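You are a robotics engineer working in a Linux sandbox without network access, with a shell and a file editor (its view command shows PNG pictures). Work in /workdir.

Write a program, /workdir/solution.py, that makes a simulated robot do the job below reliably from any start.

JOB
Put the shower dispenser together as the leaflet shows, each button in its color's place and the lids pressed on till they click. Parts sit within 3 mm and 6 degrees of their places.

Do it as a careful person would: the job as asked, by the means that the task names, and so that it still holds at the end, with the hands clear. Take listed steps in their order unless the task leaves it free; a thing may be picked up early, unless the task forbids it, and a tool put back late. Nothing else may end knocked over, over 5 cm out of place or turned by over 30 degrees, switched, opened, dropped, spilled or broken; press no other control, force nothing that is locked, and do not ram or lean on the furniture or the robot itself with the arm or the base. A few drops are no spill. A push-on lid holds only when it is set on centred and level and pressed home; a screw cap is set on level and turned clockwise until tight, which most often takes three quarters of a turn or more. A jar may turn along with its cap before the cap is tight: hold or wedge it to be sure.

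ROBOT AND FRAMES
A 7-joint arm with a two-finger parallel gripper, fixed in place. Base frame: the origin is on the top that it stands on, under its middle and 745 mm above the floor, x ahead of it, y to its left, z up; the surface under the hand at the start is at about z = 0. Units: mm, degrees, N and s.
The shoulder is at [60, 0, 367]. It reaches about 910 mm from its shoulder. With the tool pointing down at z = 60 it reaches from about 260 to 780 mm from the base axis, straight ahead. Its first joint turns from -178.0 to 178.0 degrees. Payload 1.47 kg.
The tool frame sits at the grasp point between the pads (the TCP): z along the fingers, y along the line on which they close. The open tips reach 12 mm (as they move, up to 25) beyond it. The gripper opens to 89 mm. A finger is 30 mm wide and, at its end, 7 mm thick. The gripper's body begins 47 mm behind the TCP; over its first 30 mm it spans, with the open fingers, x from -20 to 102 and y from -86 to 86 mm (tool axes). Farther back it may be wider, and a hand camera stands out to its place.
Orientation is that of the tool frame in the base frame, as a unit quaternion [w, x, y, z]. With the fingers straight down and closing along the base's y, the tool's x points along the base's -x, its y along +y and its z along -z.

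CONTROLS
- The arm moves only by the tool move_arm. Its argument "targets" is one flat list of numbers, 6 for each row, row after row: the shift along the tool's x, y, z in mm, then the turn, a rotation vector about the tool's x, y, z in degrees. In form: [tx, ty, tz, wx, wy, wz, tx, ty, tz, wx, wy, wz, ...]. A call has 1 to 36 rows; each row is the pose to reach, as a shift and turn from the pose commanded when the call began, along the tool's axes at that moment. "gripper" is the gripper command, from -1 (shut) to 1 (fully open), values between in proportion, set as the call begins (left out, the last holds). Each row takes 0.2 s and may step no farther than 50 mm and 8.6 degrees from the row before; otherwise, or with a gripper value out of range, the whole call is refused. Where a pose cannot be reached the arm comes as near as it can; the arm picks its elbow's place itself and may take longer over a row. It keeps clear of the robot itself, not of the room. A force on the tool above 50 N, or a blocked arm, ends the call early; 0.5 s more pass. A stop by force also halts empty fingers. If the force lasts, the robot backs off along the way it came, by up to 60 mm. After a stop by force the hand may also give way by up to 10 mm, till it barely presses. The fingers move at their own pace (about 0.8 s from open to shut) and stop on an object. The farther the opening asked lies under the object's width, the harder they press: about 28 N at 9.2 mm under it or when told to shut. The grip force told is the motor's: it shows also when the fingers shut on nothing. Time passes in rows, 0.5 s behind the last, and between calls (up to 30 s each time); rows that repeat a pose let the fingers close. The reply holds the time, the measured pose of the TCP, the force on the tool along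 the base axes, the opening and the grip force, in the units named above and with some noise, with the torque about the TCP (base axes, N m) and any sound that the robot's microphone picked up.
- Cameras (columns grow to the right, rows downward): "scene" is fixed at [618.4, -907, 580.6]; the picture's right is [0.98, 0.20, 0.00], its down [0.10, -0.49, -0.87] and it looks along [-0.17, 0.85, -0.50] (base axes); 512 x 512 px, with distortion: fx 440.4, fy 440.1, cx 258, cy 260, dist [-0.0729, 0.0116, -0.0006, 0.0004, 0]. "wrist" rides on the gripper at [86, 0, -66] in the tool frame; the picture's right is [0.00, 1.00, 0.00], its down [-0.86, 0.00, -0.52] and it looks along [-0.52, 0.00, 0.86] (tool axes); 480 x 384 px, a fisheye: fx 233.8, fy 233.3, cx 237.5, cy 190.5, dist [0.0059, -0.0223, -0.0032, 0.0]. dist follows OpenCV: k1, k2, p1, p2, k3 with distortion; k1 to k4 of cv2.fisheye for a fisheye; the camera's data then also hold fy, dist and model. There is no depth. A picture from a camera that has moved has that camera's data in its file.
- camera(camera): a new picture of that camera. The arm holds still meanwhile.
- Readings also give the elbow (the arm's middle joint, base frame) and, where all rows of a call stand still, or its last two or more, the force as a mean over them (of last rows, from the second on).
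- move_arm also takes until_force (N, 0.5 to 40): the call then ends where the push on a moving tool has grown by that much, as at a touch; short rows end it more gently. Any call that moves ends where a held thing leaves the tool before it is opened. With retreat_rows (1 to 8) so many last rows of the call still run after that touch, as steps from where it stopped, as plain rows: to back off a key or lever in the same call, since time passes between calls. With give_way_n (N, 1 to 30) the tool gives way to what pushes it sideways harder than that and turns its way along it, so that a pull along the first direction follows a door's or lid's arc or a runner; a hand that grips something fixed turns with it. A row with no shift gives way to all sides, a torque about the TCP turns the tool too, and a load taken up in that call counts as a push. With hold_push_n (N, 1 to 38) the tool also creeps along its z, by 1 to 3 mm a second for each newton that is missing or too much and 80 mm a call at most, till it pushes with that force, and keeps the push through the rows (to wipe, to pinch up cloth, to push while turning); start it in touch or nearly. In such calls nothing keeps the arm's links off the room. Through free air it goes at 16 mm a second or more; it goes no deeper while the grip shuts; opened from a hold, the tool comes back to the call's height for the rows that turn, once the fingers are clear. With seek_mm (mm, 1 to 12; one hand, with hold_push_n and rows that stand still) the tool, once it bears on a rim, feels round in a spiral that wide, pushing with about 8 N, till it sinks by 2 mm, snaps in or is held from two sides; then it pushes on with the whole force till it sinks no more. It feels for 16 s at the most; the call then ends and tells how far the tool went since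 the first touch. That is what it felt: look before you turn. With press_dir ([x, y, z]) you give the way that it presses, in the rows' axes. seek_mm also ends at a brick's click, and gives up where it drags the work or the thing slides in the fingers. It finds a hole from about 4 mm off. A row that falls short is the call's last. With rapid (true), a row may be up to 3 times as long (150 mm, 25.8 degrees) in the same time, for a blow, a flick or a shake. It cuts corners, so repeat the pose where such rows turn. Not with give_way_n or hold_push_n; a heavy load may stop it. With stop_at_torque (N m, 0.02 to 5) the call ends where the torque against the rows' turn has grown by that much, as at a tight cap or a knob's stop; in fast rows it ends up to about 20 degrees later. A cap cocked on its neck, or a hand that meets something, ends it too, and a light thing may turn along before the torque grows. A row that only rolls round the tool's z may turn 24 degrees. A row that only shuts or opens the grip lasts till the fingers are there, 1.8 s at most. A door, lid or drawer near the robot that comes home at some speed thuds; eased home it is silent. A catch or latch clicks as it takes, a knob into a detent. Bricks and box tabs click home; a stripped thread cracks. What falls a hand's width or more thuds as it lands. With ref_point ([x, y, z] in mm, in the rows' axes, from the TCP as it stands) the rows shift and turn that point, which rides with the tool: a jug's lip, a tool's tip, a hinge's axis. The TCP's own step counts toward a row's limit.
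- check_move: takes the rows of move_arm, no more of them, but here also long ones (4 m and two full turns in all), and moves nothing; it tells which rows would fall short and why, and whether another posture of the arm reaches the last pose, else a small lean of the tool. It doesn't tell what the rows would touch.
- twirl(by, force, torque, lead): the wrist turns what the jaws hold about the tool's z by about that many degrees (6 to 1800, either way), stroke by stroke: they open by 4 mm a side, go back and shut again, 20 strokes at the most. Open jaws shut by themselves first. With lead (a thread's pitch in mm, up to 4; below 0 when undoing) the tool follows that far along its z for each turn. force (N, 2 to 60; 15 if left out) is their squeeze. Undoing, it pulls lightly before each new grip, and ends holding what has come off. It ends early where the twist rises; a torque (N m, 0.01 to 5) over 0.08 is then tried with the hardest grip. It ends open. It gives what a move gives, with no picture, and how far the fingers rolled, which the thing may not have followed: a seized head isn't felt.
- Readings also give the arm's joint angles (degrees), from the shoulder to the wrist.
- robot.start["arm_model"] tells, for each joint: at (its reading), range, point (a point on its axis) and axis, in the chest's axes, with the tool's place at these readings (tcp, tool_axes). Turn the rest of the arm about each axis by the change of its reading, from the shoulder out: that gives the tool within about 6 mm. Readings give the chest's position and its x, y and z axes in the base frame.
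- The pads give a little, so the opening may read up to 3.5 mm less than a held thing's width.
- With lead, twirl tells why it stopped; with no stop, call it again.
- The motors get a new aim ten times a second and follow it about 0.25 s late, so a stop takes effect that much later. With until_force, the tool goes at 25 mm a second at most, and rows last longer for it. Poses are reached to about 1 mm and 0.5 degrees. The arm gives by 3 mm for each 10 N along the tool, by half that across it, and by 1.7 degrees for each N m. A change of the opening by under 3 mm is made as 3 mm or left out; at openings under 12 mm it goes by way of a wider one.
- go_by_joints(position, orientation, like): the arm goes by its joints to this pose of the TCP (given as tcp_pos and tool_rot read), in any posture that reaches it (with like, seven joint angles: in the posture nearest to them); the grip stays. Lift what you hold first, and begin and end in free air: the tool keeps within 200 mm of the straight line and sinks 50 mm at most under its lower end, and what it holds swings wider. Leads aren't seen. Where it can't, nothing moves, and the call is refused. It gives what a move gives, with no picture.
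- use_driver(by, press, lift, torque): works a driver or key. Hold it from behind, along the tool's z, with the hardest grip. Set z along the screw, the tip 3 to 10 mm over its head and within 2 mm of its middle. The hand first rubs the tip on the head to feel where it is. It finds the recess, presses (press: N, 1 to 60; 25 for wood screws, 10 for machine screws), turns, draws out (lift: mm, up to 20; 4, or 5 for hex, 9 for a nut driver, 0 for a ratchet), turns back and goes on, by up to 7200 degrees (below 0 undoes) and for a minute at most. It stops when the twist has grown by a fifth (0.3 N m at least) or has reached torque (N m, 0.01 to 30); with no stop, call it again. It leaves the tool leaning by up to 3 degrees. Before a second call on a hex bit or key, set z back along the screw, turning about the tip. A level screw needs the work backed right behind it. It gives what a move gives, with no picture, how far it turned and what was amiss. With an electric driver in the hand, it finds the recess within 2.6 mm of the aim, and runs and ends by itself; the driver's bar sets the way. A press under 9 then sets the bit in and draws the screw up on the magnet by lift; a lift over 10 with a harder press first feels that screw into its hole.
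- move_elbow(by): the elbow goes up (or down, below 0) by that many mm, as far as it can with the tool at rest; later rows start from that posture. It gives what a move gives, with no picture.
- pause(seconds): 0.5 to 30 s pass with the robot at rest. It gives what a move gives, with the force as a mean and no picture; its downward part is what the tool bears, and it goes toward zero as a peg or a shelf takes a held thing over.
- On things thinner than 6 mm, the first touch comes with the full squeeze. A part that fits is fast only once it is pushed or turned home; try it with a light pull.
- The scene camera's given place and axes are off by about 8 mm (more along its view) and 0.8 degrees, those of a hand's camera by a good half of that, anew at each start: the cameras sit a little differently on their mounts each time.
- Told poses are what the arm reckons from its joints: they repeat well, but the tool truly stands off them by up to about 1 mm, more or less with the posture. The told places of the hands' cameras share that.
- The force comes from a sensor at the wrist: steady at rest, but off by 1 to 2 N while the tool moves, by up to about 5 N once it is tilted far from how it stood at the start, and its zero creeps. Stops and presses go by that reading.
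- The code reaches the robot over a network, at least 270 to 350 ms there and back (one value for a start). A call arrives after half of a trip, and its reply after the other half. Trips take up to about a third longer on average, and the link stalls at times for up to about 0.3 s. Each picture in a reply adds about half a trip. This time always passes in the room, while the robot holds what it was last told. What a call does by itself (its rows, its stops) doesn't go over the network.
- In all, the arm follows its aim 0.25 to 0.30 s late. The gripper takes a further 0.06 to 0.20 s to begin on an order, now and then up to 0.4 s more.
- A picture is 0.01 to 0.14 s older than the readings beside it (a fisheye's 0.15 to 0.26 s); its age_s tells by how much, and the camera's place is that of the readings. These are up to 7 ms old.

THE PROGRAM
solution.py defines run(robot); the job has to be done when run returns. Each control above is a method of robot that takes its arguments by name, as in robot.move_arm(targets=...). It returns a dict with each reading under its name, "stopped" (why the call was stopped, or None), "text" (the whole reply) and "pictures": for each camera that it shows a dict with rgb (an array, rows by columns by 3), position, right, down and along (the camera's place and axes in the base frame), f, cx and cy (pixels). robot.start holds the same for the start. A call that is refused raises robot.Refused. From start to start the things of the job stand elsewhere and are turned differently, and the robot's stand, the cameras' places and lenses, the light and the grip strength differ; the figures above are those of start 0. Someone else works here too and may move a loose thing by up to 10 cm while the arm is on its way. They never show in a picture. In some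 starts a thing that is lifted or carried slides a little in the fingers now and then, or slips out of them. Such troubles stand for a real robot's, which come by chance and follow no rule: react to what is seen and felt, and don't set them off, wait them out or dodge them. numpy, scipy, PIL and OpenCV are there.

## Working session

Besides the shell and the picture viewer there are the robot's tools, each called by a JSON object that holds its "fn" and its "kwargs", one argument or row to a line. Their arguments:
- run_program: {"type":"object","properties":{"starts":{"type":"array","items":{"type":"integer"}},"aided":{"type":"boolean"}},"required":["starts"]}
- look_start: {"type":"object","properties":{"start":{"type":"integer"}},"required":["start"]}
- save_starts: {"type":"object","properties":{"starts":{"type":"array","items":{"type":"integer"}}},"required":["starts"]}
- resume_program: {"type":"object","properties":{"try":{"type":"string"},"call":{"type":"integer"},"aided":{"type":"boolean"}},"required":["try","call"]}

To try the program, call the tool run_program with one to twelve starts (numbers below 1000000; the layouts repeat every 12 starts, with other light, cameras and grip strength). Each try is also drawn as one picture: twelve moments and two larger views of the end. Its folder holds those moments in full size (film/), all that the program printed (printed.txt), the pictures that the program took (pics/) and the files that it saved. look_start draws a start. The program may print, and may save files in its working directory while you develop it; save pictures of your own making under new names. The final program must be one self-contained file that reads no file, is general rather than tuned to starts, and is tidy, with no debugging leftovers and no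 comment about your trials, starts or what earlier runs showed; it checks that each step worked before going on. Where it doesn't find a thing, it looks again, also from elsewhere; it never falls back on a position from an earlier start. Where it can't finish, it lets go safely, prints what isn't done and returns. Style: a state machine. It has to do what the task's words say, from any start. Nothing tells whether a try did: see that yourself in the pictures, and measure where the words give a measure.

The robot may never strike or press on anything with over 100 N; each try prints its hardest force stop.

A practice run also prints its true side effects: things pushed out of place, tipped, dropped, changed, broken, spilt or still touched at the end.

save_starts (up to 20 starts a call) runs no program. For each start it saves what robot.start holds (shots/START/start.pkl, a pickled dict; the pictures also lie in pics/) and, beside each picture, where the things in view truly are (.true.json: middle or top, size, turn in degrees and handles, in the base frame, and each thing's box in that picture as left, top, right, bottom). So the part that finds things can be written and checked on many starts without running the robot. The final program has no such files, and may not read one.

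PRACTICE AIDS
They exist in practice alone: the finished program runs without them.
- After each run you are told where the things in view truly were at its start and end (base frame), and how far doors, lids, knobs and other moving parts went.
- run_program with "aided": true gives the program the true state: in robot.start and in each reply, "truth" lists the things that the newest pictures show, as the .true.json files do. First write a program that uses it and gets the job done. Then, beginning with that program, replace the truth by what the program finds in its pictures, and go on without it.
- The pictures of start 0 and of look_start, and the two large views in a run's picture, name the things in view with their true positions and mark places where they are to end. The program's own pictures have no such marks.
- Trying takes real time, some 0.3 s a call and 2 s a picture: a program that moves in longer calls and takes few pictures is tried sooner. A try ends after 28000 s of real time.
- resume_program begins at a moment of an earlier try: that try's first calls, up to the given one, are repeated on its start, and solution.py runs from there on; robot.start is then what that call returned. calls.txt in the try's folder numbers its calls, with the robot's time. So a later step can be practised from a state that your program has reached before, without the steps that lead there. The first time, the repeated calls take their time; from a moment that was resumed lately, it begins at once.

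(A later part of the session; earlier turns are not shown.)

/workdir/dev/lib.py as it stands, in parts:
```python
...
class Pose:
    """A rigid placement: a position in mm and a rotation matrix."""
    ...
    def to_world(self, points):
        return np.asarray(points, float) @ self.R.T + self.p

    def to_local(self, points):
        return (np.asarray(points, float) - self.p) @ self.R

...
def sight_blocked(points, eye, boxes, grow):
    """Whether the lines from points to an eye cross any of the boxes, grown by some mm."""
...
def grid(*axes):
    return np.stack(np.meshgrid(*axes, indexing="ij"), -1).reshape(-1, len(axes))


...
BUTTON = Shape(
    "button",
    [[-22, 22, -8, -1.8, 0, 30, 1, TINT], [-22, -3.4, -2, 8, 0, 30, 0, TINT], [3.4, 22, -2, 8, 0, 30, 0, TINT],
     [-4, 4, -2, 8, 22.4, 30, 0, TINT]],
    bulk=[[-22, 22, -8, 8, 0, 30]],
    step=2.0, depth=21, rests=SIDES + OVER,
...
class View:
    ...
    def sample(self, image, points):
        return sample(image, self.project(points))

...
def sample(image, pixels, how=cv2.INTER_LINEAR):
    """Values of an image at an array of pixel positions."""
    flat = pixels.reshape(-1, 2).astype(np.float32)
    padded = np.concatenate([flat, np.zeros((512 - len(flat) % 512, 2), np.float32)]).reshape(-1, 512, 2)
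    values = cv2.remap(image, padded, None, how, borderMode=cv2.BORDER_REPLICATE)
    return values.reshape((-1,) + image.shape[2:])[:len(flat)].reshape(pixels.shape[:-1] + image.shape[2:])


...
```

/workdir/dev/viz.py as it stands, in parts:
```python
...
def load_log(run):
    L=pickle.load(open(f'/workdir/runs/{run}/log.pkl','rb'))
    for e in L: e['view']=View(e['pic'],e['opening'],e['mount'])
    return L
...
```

View /workdir/tmp/a.png

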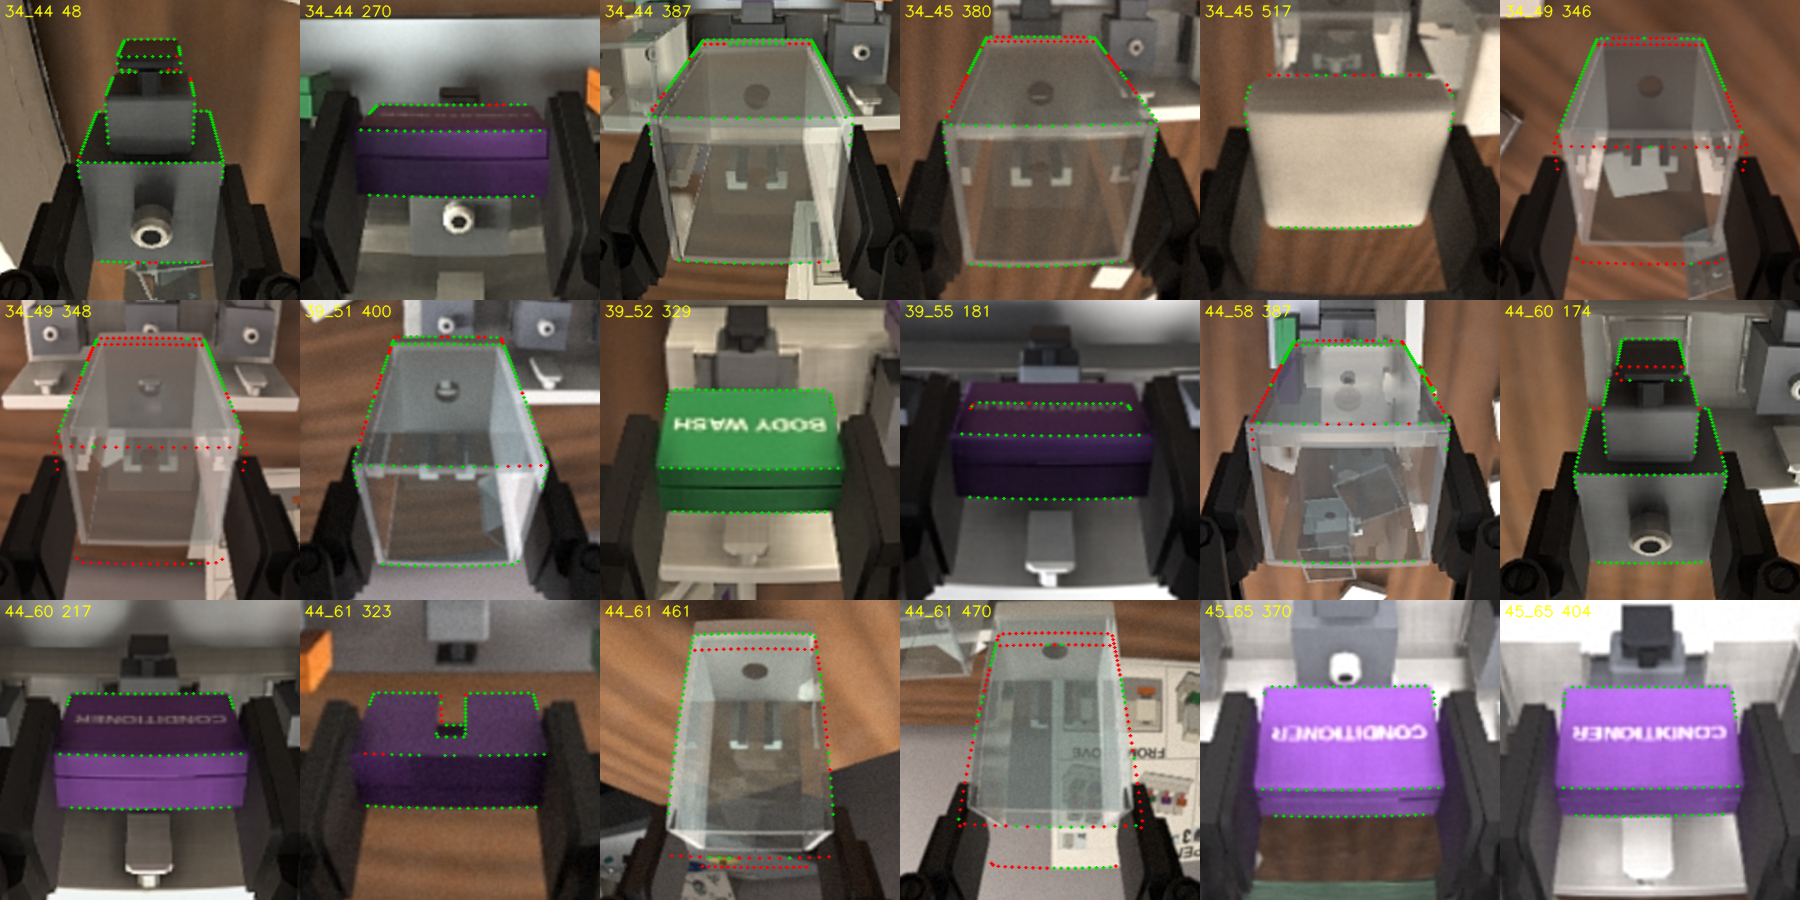

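```bash
cd /workdir/dev && cat > t77.py <<'E'
from viz import *
import os,re,sys
def filling(view, pose):
    rays = view.tool.to_world(grid(np.linspace(-110, 40, 100), [-7, 7], [65]))
    inside = sight_blocked(pose.to_local(rays), pose.to_local(view.eye), BUTTON.bulk, 0)
    around = sight_blocked(pose.to_local(rays), pose.to_local(view.eye), BUTTON.bulk, 4)
    vivid = view.sample(view.vivid, rays)
    return vivid[inside].mean(), vivid[around&~inside].mean(), np.percentile(vivid[inside],70)
out=[]
for run in [r for r in sorted(os.listdir('../runs')) if r[:3] in ('034','039','044','045')]:
    L=load_log(run)
    for e,f in zip(L,L[1:]):
        if e['load'] and e['load'][0]=='button':
            v=e['view']; p=v.tool@Pose(*(f if f['load'] else e)['load'][1])
            out.append((run,e['n'],*filling(v,p)))
a=np.array([o[2:] for o in out]); np.set_printoptions(precision=2,suppress=True)
print(len(a)); print(np.percentile(a,[0,1,5,25,50,75,95,99,100],axis=0).T)
d=(a[:,0]-a[:,1])/np.maximum(a[:,2],.05); print(np.percentile(d,[0,1,5,10,25,50,75,95,100]))
for k in np.argsort(d)[:24]: print(out[k][0],out[k][1],a[k],round(d[k],2),end=' | ')
E
OMP_NUM_THREADS=1 python3 t77.py
```

```text
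245
[[0.5  0.57 0.8  0.91 0.97 0.99 1.   1.   1.  ]
 [0.   0.   0.   0.   0.04 0.11 0.36 0.63 0.64]
 [1.   1.   1.   1.   1.   1.   1.   1.   1.  ]]
[0.13 0.19 0.5  0.7  0.83 0.9  0.95 0.97 0.99]
039_start51 249 [0.55 0.42 1.  ] 0.13 | 045_start65 452 [0.81 0.63 1.  ] 0.18 | 045_start65 440 [0.81 0.63 1.  ] 0.18 | 045_start65 404 [0.81 0.62 1.  ] 0.2 | 045_start65 416 [0.82 0.62 1.  ] 0.2 | 039_start55 181 [0.85 0.64 1.  ] 0.2 | 045_start65 428 [0.83 0.6  1.  ] 0.23 | 039_start55 184 [0.87 0.64 1.  ] 0.23 | 045_start65 392 [0.84 0.6  1.  ] 0.24 | 045_start65 380 [0.84 0.6  1.  ] 0.24 | 044_start62 289 [0.92 0.53 1.  ] 0.39 | 045_start63 229 [0.92 0.5  1.  ] 0.42 | 039_start51 257 [0.5 0.  1. ] 0.5 | 039_start51 260 [0.52 0.01 1.  ] 0.52 | 034_start50 264 [0.89 0.35 1.  ] 0.54 | 034_start44 181 [0.6 0.  1. ] 0.6 | 045_start65 312 [0.74 0.14 1.  ] 0.6 | 044_start58 342 [0.82 0.21 1.  ] 0.61 | 034_start49 260 [0.64 0.03 1.  ] 0.62 | 044_start60 263 [0.99 0.36 1.  ] 0.63 | 034_start49 257 [0.63 0.   1.  ] 0.63 | 034_start45 291 [0.9  0.27 1.  ] 0.64 | 034_start45 203 [1.   0.35 1.  ] 0.64 | 039_start53 259 [0.73 0.07 1.  ] 0.66 | 
```

```bash
cd /workdir && ls && wc -l src/*.py solution.py && cat build.sh && cat src/k_job.py
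```

```text
build.sh
dev
pics
runs
shots
solution.py
src
start0
tmp
   120 src/a_geom.py
   125 src/b_shapes.py
   141 src/c_view.py
   282 src/d_plan.py
   129 src/e_arm.py
   123 src/f_table.py
   117 src/g_fit.py
   124 src/h_find.py
   201 src/i_grasp.py
   273 src/j_scene.py
   502 src/k_job.py
  2137 solution.py
  4274 total
#!/bin/bash
cd /workdir; cat src/[a-z]_*.py > dev/lib.py; cat dev/lib.py "$@" > solution.py


# ---------------------------------------------------------------- the job

IN_HAND = np.array([0.8, 0.3, 0.8, 0.5, 1.5, 0.3])
NUDGED = np.array([2.0, 2.0, 0.4, 0.002, 0.002, 0.6])
# How far a part may have slid down between the pads.
SLIDES = (2, 4, 6, 8, 10, 12.5, 15)
# Offsets on the stand at which a part is tried, one after another, until it goes in.
SEARCH = [(0, 0), (0, -1.3), (0, 0), (0, 1.5), (-1.6, -0.5), (1.6, -0.5), (0, -2.8), (0, 2.8)]


class Assembly:
    """The state machine: each state does one step, checks it, and returns the next state."""

    MAX_STATES, MAX_SETBACKS_IN_A_ROW, MAX_SEARCHES = 400, 10, 3

    def __init__(self, robot):
        self.robot, self.arm, self.scene = robot, Arm(robot), Scene()
        self.focus, self.visited, self.searches = EVERYWHERE, [], 0
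        self.part = self.grasp = self.way = self.seat = self.target = self.exit = None

    def run(self):
        state, setbacks, progress = self.begin, 0, 0
        for _ in range(self.MAX_STATES):
            try:
                state = state()
            except (Setback, self.robot.Refused) as setback:
                print(f"Setback: {setback}.")
                filled = sum(seat.filled for seat in self.scene.seats)
                setbacks, progress = 1 if filled > progress else setbacks + 1, max(filled, progress)
                self.focus = getattr(setback, "focus", None) or self.focus
                state = self.recover if setbacks < self.MAX_SETBACKS_IN_A_ROW else None
            if not state:
                break
        self.withdraw()
        left = [str(seat) for seat in self.scene.seats if not seat.filled or seat.shape is LID and not seat.clicked]
        print(f"Not done: {', '.join(left)}." if left else "The dispenser is put together.")

    # Getting about

    def travel(self, goals, obstacles, opening=0.0, count=4):
        """Takes the hand to one of some postures, with a load low over the table if it can; False if there is no way."""
        arm, table, refused = self.arm, self.scene.table, []
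        goals = sorted(goals, key=lambda goal: goal[1] + joint_travel(arm.joints, goal[0]) / 600)[:count]
        for careful, (goal, _) in itertools.product((True, False) if arm.load else (False,), goals):
            ends = np.array([arm.pose.p, tool_at(goal).p])

            def allowed(q):
                tcp = link_frames(q)[-1][0]
                safe = (tcp[:, 2] < ends[:, 2].max() + 130) & (table.inset(tcp) > min(table.inset(ends).min() - 10, 80))
                return np.all([safe | (not careful)] + [np.abs(q - bad).max(1) > 10 for bad in refused], 0)

            for _ in range(3):
                path = obstacles.joint_path(arm.joints, goal, max(arm.opening, opening), arm.load, allowed)
                if not path:
                    break
                failed = arm.follow(path)
                if failed is None:
                    return True
                refused.append(failed)
        return False

    def look_from(self, tools, showing=None):
        """A picture from one of some tool poses, an early one if it is as easy to get to, that shows some points; or None."""
        scene = self.scene
        obstacles, screens = scene.obstacles(floor=CARRY_HEIGHT), scene.fixtures() + scene.others(self.part)

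        def usable(tool):
            eye = (tool @ WRIST_CAMERA).p
            hidden = showing is not None and any(
                sight_blocked(pose.to_local(showing), pose.to_local(eye), boxes, 3.0).mean() > 0.15 for pose, boxes in screens)
            return not hidden and obstacles.tool_clearance([tool], self.arm.opening) > 15

        reachable = filter(None, ([goal for goal in obstacles.reach(tool) if goal[1] < 8] for tool in tools if usable(tool)))
        while batch := list(itertools.islice(reachable, 6)):
            if self.travel([(q, cost + 0.7 * k) for k, goals in enumerate(batch) for q, cost in goals], obstacles, count=6):
                return self.arm.look()
        return None

    def overview(self, least_area):
        """Adds the overview that shows most that is new, if it shows enough."""
        poses = self.scene.table.survey_poses(*self.focus, self.scene.fixtures())
        view = self.look_from(tool for area, tool in poses if area > least_area
                              and all(norm(tool.p - place) > 90 for place in self.visited))
        if view:
            self.visited.append(view.tool.p)
            self.scene.add(view)
        return view

    @staticmethod
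    def aimed_at(point, heading, distance, lean=0.0):
        """The tool pose from which the camera looks straight at a point."""
        R = tool_axes(heading, lean)
        return Pose(point - R @ (WRIST_CAMERA.p + distance * WRIST_CAMERA.R[:, 2]), R)

    def stand_views(self, turn_by, distance, point=(0, 10, 60)):
        stand = self.scene.stand
        return [self.aimed_at(stand.to_world(point), stand.yaw + 90 + turn_by + aside, distance + more, lean)
                for more in (0, 60) for aside, lean in itertools.product((0, 20, -20), (0, -20))]

    def release(self, opening):
        self.arm.load = None
        self.arm.set_opening(opening)
        self.back_out()

    def back_out(self):
        """Draws the hand straight out to the height it came in from."""
        if self.exit:
            (out, height), self.exit = self.exit, None
            self.arm.move(self.arm.pose.shifted(out * (height - self.arm.pose.p[2])))

    def withdraw(self):
        """Sets down what is still held and leaves the hand clear."""
        arm = self.arm
        try:
            self.back_out()
            if arm.load:
                try:
                    self.put_aside()()
                except Setback:
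                    pass
            if arm.load:
                arm.move(arm.pose.shifted(-arm.pose.p[2] * Z), step=8, until_force=4)
                arm.load = None
                arm.set_opening(self.grasp.width + 12)
            arm.move(arm.pose.shifted(max(290 - arm.pose.p[2], 0) * Z))
        except (Setback, self.robot.Refused) as setback:
            print(f"Setback: {setback}.")

    # States that look

    def begin(self):
        pictures, arm = self.robot.start["pictures"], self.arm
        self.scene.table.add(View(pictures["scene"]), self.scene.fixtures())
        self.scene.add(View(pictures["wrist"], arm.opening))
        arm.move(arm.pose.shifted(max(360 - arm.pose.p[2], 0) * Z), opening=Arm.WIDE)
        return self.survey

    def survey(self):
        scene = self.scene
        while self.overview(40000 if self.focus is EVERYWHERE else 8000):
            pass
        if not scene.unmoved(LEAFLET, scene.leaflet, 0.2) and not scene.find_leaflet():
            raise Setback("the leaflet was not found", EVERYWHERE)
        if not scene.unmoved(STAND, scene.stand, 0.4) and not scene.find_stand(calibrate=not self.arm.mount.any()):
            raise Setback("the stand was not found", EVERYWHERE)
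        if not self.arm.mount.any():
            return self.calibrate
        return self.inspect if norm(scene.stand.p - self.focus[0]) < self.focus[1] + 60 else self.find_parts

    def calibrate(self):
        """Finds how the camera sits on the hand, from pictures of the stand from all sides."""
        scene = self.scene
        facing = wrap(np.degrees(np.arctan2(*(scene.stand.p - SHOULDER)[1::-1])) - scene.stand.yaw - 90)
        turns = sorted((0, 90, 180, 270), key=lambda turn_by: (turn_by - facing) % 360)
        views = [view for turn_by in turns if (view := self.look_from(self.stand_views(turn_by, 230)))]
        for view in views:
            view.set_mount(scene.views[0].mount)
        if len(views) < 2:
            raise Setback("the stand could not be seen from close by", EVERYWHERE)
        stand, solids = scene.stand, [(BASE, MOUNT)]
        for reaches in (WIDE_REACHES, WIDE_REACHES, (3, 2, 1.5, 1.5)):
            stand = fit(STAND, stand, views + scene.views, solids, FLAT, reaches=reaches, calibrate=True)
        if agreement(STAND, stand, views, solids)[0] < 0.45:
            raise Setback("the stand is not where it was seen", EVERYWHERE)
        self.arm.mount, scene.stand = views[0].mount, stand
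        scene.views += views
        scene.redraw(self.arm.mount)
        scene.leaflet = fit(LEAFLET, scene.leaflet, scene.views, solids + [(stand, STAND.bulk)])
        return self.find_parts

    def find_parts(self):
        scene = self.scene
        if not any(seat.hue is not None for seat in scene.seats) and not scene.read_leaflet(scene.views):
            plan = scene.leaflet.to_world([PLAN_BARS[1], 0, 45])
            view = self.look_from(self.aimed_at(plan, scene.easel.yaw + 90 + aside, distance)
                                  for distance in (300, 380) for aside in (0, 30, -30))
            if not (view and scene.read_leaflet([view])):
                raise Setback("the leaflet could not be read", EVERYWHERE)
        scene.find_parts(*self.focus)
        if scene.missing() and self.focus is not EVERYWHERE:
            self.focus = EVERYWHERE
            return self.survey
        while scene.missing() and self.overview(1500):
            scene.find_parts(*self.focus)
        self.focus = None
        return self.choose

    def inspect(self):
        """Looks the stand over from three sides."""
        scene = self.scene
        views = [view for turn_by in (-50, 0, 50) if (view := self.look_from(self.stand_views(turn_by, 230, (0, -10, 100))))]
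        if len(views) < 2:
            raise Setback("the stand could not be seen from close by", EVERYWHERE)
        scene.refit_stand(views)
        if self.focus:
            scene.find_parts(*self.focus)
        scene.review(views)
        if self.focus:
            return self.find_parts
        if scene.missing():
            raise Setback("a part has left its place", around(scene.stand.p))
        return self.choose

    def examine(self):
        """Makes sure from two sides which way round the chosen part lies."""
        scene, part = self.scene, self.part
        middle, level = part.pose.to_world(part.shape.middle), max(part.pose.R.T[:2], key=lambda axis: norm(axis[:2]))
        views = []
        for side in np.degrees(np.arctan2(level[1], level[0])) + [0, 90]:
            headings = sorted([side, side + 180], key=lambda heading: -tool_axes(heading)[:, 0] @ self.arm.pose.R[:, 0])
            for stances in (((250, 8), (310, 8), (260, 0), (280, 22)), ((260, -12),)):
                tools = [self.aimed_at(middle, heading + aside, *stance)
                         for aside in (0, 25, -25) for stance in stances for heading in headings]
                if view := self.look_from(tools, part.pose.to_world(part.shape.corners)):
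                    views.append(view)
                    break
        if views:
            found = recognise(part.spot, views, scene.around_part(part), [part.shape])
            if not found:
                raise Setback(f"the {part.shape.name} is not where it was seen", around(part.spot))
            part.pose, part.hue = found.pose, found.hue
        part.examined = True
        return self.choose

    # States that work

    def choose(self):
        """Picks the next part of the leaflet's current step, and how to take it."""
        scene = self.scene
        for seat in scene.seats:
            if seat.shape is LID and seat.filled and not seat.clicked:
                self.seat = seat
                return self.press
        step = scene.step()
        if step is None:
            return None
        parts = [part for part in scene.loose if part.shape is step]
        for part in sorted(parts, key=lambda part: (-part.level, part is not self.part, norm(part.spot - scene.stand.p))):
            if not part.examined:
                self.part = part
                return self.examine
            planner = Planner(scene, part, margin=1.5)
            for _, grasp, way, seat in planner.plans(scene.seats_for(part))[:6]:
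                if self.travel(way.goals, planner.travel, way.opening):
                    self.part, self.grasp, self.way, self.seat, self.searches = part, grasp, way, seat, 0
                    return self.pick
        self.searches += 1
        if self.searches > self.MAX_SEARCHES:
            return None
        raise Setback(f"no {step.name} was found within reach", EVERYWHERE)

    def locate(self, views):
        """Brings the chosen part's pose up to date from close pictures."""
        scene, part = self.scene, self.part
        solids = scene.around_part(part)
        pose = fit(part.shape, part.pose, views, solids, *((ASTRAY / 2, part.pose) if part.seat else ()))
        if agreement(part.shape, pose, views[-1:], solids)[0] < 0.4:
            raise Setback(f"the {part.shape.name} is not where it was seen", around(part.spot))
        part.pose = pose

    def pick(self):
        arm, scene, part, grasp, way = self.arm, self.scene, self.part, self.grasp, self.way
        arm.move(way.hover, opening=way.opening, settle=3)
        views = [arm.look()]
        self.locate(views)
        scene.failed.append(way.tool)
        if not arm.can_run(arm.rows(part.pose @ grasp.tool, 15.0)):
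            raise Setback(f"the arm cannot get down to the {part.shape.name} this way")
        self.exit, out = way.exit, way.exit[0] * (part.shape.depth + 14)
        arm.reach((part.pose @ grasp.tool).shifted(out))
        views.append(arm.look())
        self.locate(views)
        tool = part.pose @ grasp.tool
        arm.move(tool.shifted(out * 0.8), settle=0)
        arm.move(tool, step=5, until_force=7)
        if arm.pose.gap(tool)[0] > 2.5:
            raise Setback(f"the fingers met something on their way to the {part.shape.name}", around(part.spot))
        arm.set_opening(0)
        if not -4 < arm.opening - grasp.width < 2:
            arm.set_opening(way.opening)
            raise Setback(f"the fingers did not close on the {part.shape.name}", around(part.spot))
        miss = tool.to_local(arm.pose.p) * [1, 0, 1]
        self.grasp = Grasp(part.shape, grasp.tool @ Pose(miss), grasp.width)
        arm.load, arm.grip_width = self.grasp.load, arm.opening
        scene.failed.pop()
        scene.loose.remove(part)
        scene.handled.add(part.shape)
        if part.seat and part.shape is BUTTON and part.pose.R[2, 2] < 0.98:
            return self.straighten
        (out, height), carrying = self.exit, Planner(scene, part, margin=1.5).carrying
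        low = arm.pose.shifted(out * (height - arm.pose.p[2] - CARRY_HEIGHT + LOW_CARRY_HEIGHT + 2))
        if not part.seat and carrying.tool_clearance([low], arm.opening, arm.load) > 7:
            self.exit = out, low.p[2]
        part.seat = None
        self.back_out()
        return self.carry

    def straighten(self):
        """Swings a held button that has pulled its pump forward back up, and the pump with it.

        Near the end, the pump is kept against the front of its pocket so that its heel drops in."""
        arm, stand, seat = self.arm, self.scene.stand, self.part.seat
        self.seat, self.part.seat = seat, None
        local = stand.inv() @ arm.pose @ arm.load[1]
        angle = np.degrees(np.arctan2(local.R[2, 1], local.R[1, 1]))
        rest = seat.tipped(angle).twist_to(local)
        for share in (0.8, 0.6, 0.4, 0.25):
            arm.move(stand @ seat.tipped(angle * share).nudged(rest * share) @ self.grasp.tool, step=2, until_force=12)
        free = arm.force
        swing = stand @ seat.tipped(-(0.25 * angle + 4) / 3) @ (stand @ seat.local).inv()
        for _ in range(3):
            self.feel(-stand.R[:, 1], free)
            arm.move(swing @ arm.pose, step=2, until_force=8)
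        arm.move(arm.pose.shifted(-6 * Z), step=1, until_force=2)
        self.ease_back(free)
        self.exit = Z, arm.pose.p[2] + seat.hover - seat.local.p[2]
        self.release(self.way.opening)
        return self.verify

    def check_load(self, view):
        """Finds in a picture how the held part sits in the fingers, and returns that grasp."""
        (shape, held), solids = self.grasp.load, self.scene.screens()
        pads = view.tool @ Pose((0, 0, 12))

        def trial(slide):
            pose = fit(shape, (view.tool @ held).shifted(-slide * Z), [view], solids, IN_HAND, pads, reaches=(3, 2, 1.5))
            share, count = agreement(shape, pose, [view], solids)
            return share * count, count, Grasp(shape, pose.inv() @ view.tool, self.grasp.width)

        shown, count, grasp = trial(0)
        if count < 25:
            return self.grasp
        best = max(map(trial, SLIDES), key=lambda result: result[0])
        if best[0] > max(1.2 * shown + 2.5, 0.45 * best[1]):
            self.grasp = grasp = best[2]
        elif shown < 0.3 * count:
            raise Setback(f"it is unclear how the {shape.name} sits in the fingers")
        self.arm.load = grasp.load
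        return grasp

    def carry(self):
        """Takes the held part over its seat, if this grasp is meant for that."""
        if not self.seat:
            return self.put_aside
        view, planner = self.arm.look(), Planner(self.scene, self.part, margin=0.0)
        grasp = self.check_load(view)
        if grasp.shape is BUTTON:
            held, turned = view.tool @ grasp.load[1], Pose.flat(0, 0, 180)
            if detail(BUTTON, held @ turned, [view]) > detail(BUTTON, held, [view]) + 2.8:
                self.grasp = grasp = Grasp(BUTTON, turned @ grasp.tool, grasp.width)
                self.arm.load = grasp.load
        seating = planner.seating(grasp, self.seat)
        if not seating:
            raise Setback(f"the {self.seat} cannot go in as it is held")
        self.target, self.way = seating
        if not self.travel(self.way.goals, planner.carrying):
            self.scene.failed.append(self.way.tool)
            raise Setback(f"there is no way to the place of the {self.seat}")
        return self.insert

    def put_aside(self):
        """Takes the held part over a clearing, turned so that it can be taken up in a better grasp."""
        arm, scene, part = self.arm, self.scene, self.part
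        grasp = Grasp(part.shape, arm.load[1].inv(), self.grasp.width)
        planner = Planner(scene, part, margin=1.5)
        for seats in (scene.seats_for(part), []):
            staging = planner.staging(grasp, seats)
            if staging and self.travel(staging[2].goals, planner.carrying):
                _, self.target, self.way = staging
                return self.set_down
        raise Setback(f"there is no way to put the {part.shape.name} anywhere")

    def set_down(self):
        """Lowers the held part until it touches the table, and lets go."""
        arm, part, way = self.arm, self.part, self.way
        self.scene.failed.append(way.tool)
        if not arm.can_run(arm.rows(way.tool, 15.0)):
            raise Setback(f"the arm cannot set the {part.shape.name} down this way")
        self.exit = way.exit
        arm.reach(way.tool.shifted(way.exit[0] * 25))
        arm.move(way.tool.shifted(-6 * Z), step=2, until_force=4)
        part.pose, part.level, part.examined = self.target.shifted((arm.pose.p - way.tool.p) * [1, 1, 0]), 0.0, False
        self.scene.loose.append(part)
        self.release(way.opening)
        return self.recover if self.focus else self.choose

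    def sight_seat(self, local):
        """Takes a picture and returns where a place on the stand is and the tool pose that puts the held part there."""
        scene, view = self.scene, self.arm.look()
        grasp = self.check_load(view)
        solids = [(BASE, MOUNT), *scene.built(), (view.tool @ grasp.load[1], grasp.shape.bulk)]
        stand = fit(STAND, scene.stand, [view], solids, NUDGED)
        if agreement(STAND, stand, [view], solids)[0] < 0.27:
            raise Setback("the stand is not where it was seen", around(scene.stand.p))
        if (stand @ local).gap(scene.stand @ local)[0] < 2:
            stand = scene.stand
        return stand @ local, stand @ local @ grasp.tool

    def lower(self, bottom, rest):
        """Lowers the held part in short steps, yielding to side forces, until it bears, clicks or is low enough.

        `bottom` is the height of the TCP with the part seated, and `rest` the force that is read in free air."""
        arm, seat = self.arm, self.seat
        for _ in range(45):
            height, push = arm.pose.p[2] - bottom, arm.force - rest
            if arm.clicked or height < seat.stop + 0.5 or push[2] > (seat.press if height < 4 else min(seat.press, 8)):
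                break
            side = push * [1, 1, 0]
            excess = norm(side) - 0.8 - 0.3 * push[2]
            sliding = 6 < height < seat.entry - 5 and push[2] < 1
            down = min(4.0 if sliding else 1.5, height - seat.stop)
            arm.shift(unit(side) * (excess > 0) * min(0.3 + 0.15 * excess, 0.8) - down * Z)
        return arm.pose.p[2] - bottom

    def ease_back(self, rest):
        """Eases a button that is on its pump backwards until the pump is felt to stand, so that it cannot topple."""
        back = self.scene.stand.R[:, 1]
        self.feel(back, rest)
        self.arm.shift(-1.2 * back)

    def feel(self, way, rest):
        """Goes some way in short steps until the held part meets something."""
        for _ in range(10):
            if (rest - self.arm.force) @ way > 0.8:
                break
            self.arm.shift(1.2 * way)

    def insert(self):
        arm, scene, seat = self.arm, self.scene, self.seat
        local = scene.stand.inv() @ self.target
        target, tool = self.sight_seat(local)
        scene.failed.append(self.way.tool)
        if not arm.can_run(arm.rows(tool, 15.0)):
            raise Setback(f"the arm cannot get down to the place of the {seat} this way")
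        self.exit, arm.clicked = self.way.exit, False
        for x, y in SEARCH:
            arm.reach(tool.shifted((seat.entry + 12) * Z))
            target, tool = self.sight_seat(local)
            for _ in range(2):
                arm.shift(target.p + scene.stand.R @ [x, y - seat.lead, seat.entry + 3] - (arm.pose @ arm.load[1]).p)
            rest = arm.force
            short = self.lower(arm.pose.p[2] - (arm.pose @ arm.load[1]).p[2] + target.p[2], rest)
            if arm.clicked or short < 3:
                break
            arm.shift((seat.entry + 5 - short) * Z)
        else:
            raise Setback(f"the {seat} stopped {short:.0f} mm short of its seat", around(scene.stand.p))
        scene.failed.pop()
        seat.clicked = arm.clicked
        arm.shift(max(arm.force[2] - rest[2] - 1.5, 0) * 0.3 * Z)
        if seat.shape is BUTTON:
            self.ease_back(rest)
        self.release(self.way.opening)
        return self.verify

    def verify(self):
        """Checks that the part sits in its place, and has the whole stand looked over when that ends a step."""
        if self.scene.seated(self.seat, [self.arm.look()]) < 0.45:
            raise Setback(f"the {self.seat} does not show in its place", around(self.scene.stand.p))
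        self.seat.filled = True
        return self.choose if self.scene.step() is self.seat.shape else self.inspect

    def press(self):
        """Presses a lid that has not clicked yet home with the shut fingertips."""
        arm, scene, seat = self.arm, self.scene, self.seat
        top = (scene.stand @ seat.local).to_world([0, 0, 21]) + finger_reach(0) * Z
        obstacles = scene.obstacles(floor=CARRY_HEIGHT)
        arm.set_opening(0)
        tools = [Pose(top + 30 * Z, tool_axes(scene.stand.yaw + turn_by)) for turn_by in (90, 0, 180, 270)]
        if not any(self.travel(obstacles.reach(tool), obstacles) for tool in tools):
            raise Setback(f"there is no way to the {seat}")
        arm.clicked = False
        arm.reach(Pose(top + 12 * Z, arm.pose.R))
        arm.move(Pose(top - 15 * Z, arm.pose.R), step=1, until_force=35)
        arm.move(Pose(top + 12 * Z, arm.pose.R))
        arm.move(Pose(top - 5 * Z, arm.pose.R), step=1, until_force=3)
        seat.clicked = arm.clicked or abs(arm.pose.p[2] - top[2]) < 2
        arm.move(Pose(top + 60 * Z, arm.pose.R), opening=Arm.WIDE)
        if not seat.clicked:
            seat.filled = False
            raise Setback(f"the {seat} did not click", around(scene.stand.p))
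        return self.verify

    def recover(self):
        """Draws the hand out, frees it, and has the table looked at again where the setback asks for that."""
        arm, scene = self.arm, self.scene
        self.back_out()
        if arm.load:
            return self.put_aside
        if not self.focus:
            return self.choose
        arm.set_opening(Arm.WIDE)
        self.visited, scene.views = [], []
        scene.table.forget()
        scene.add(arm.look())
        return self.survey


def run(robot):
    Assembly(robot).run()
```

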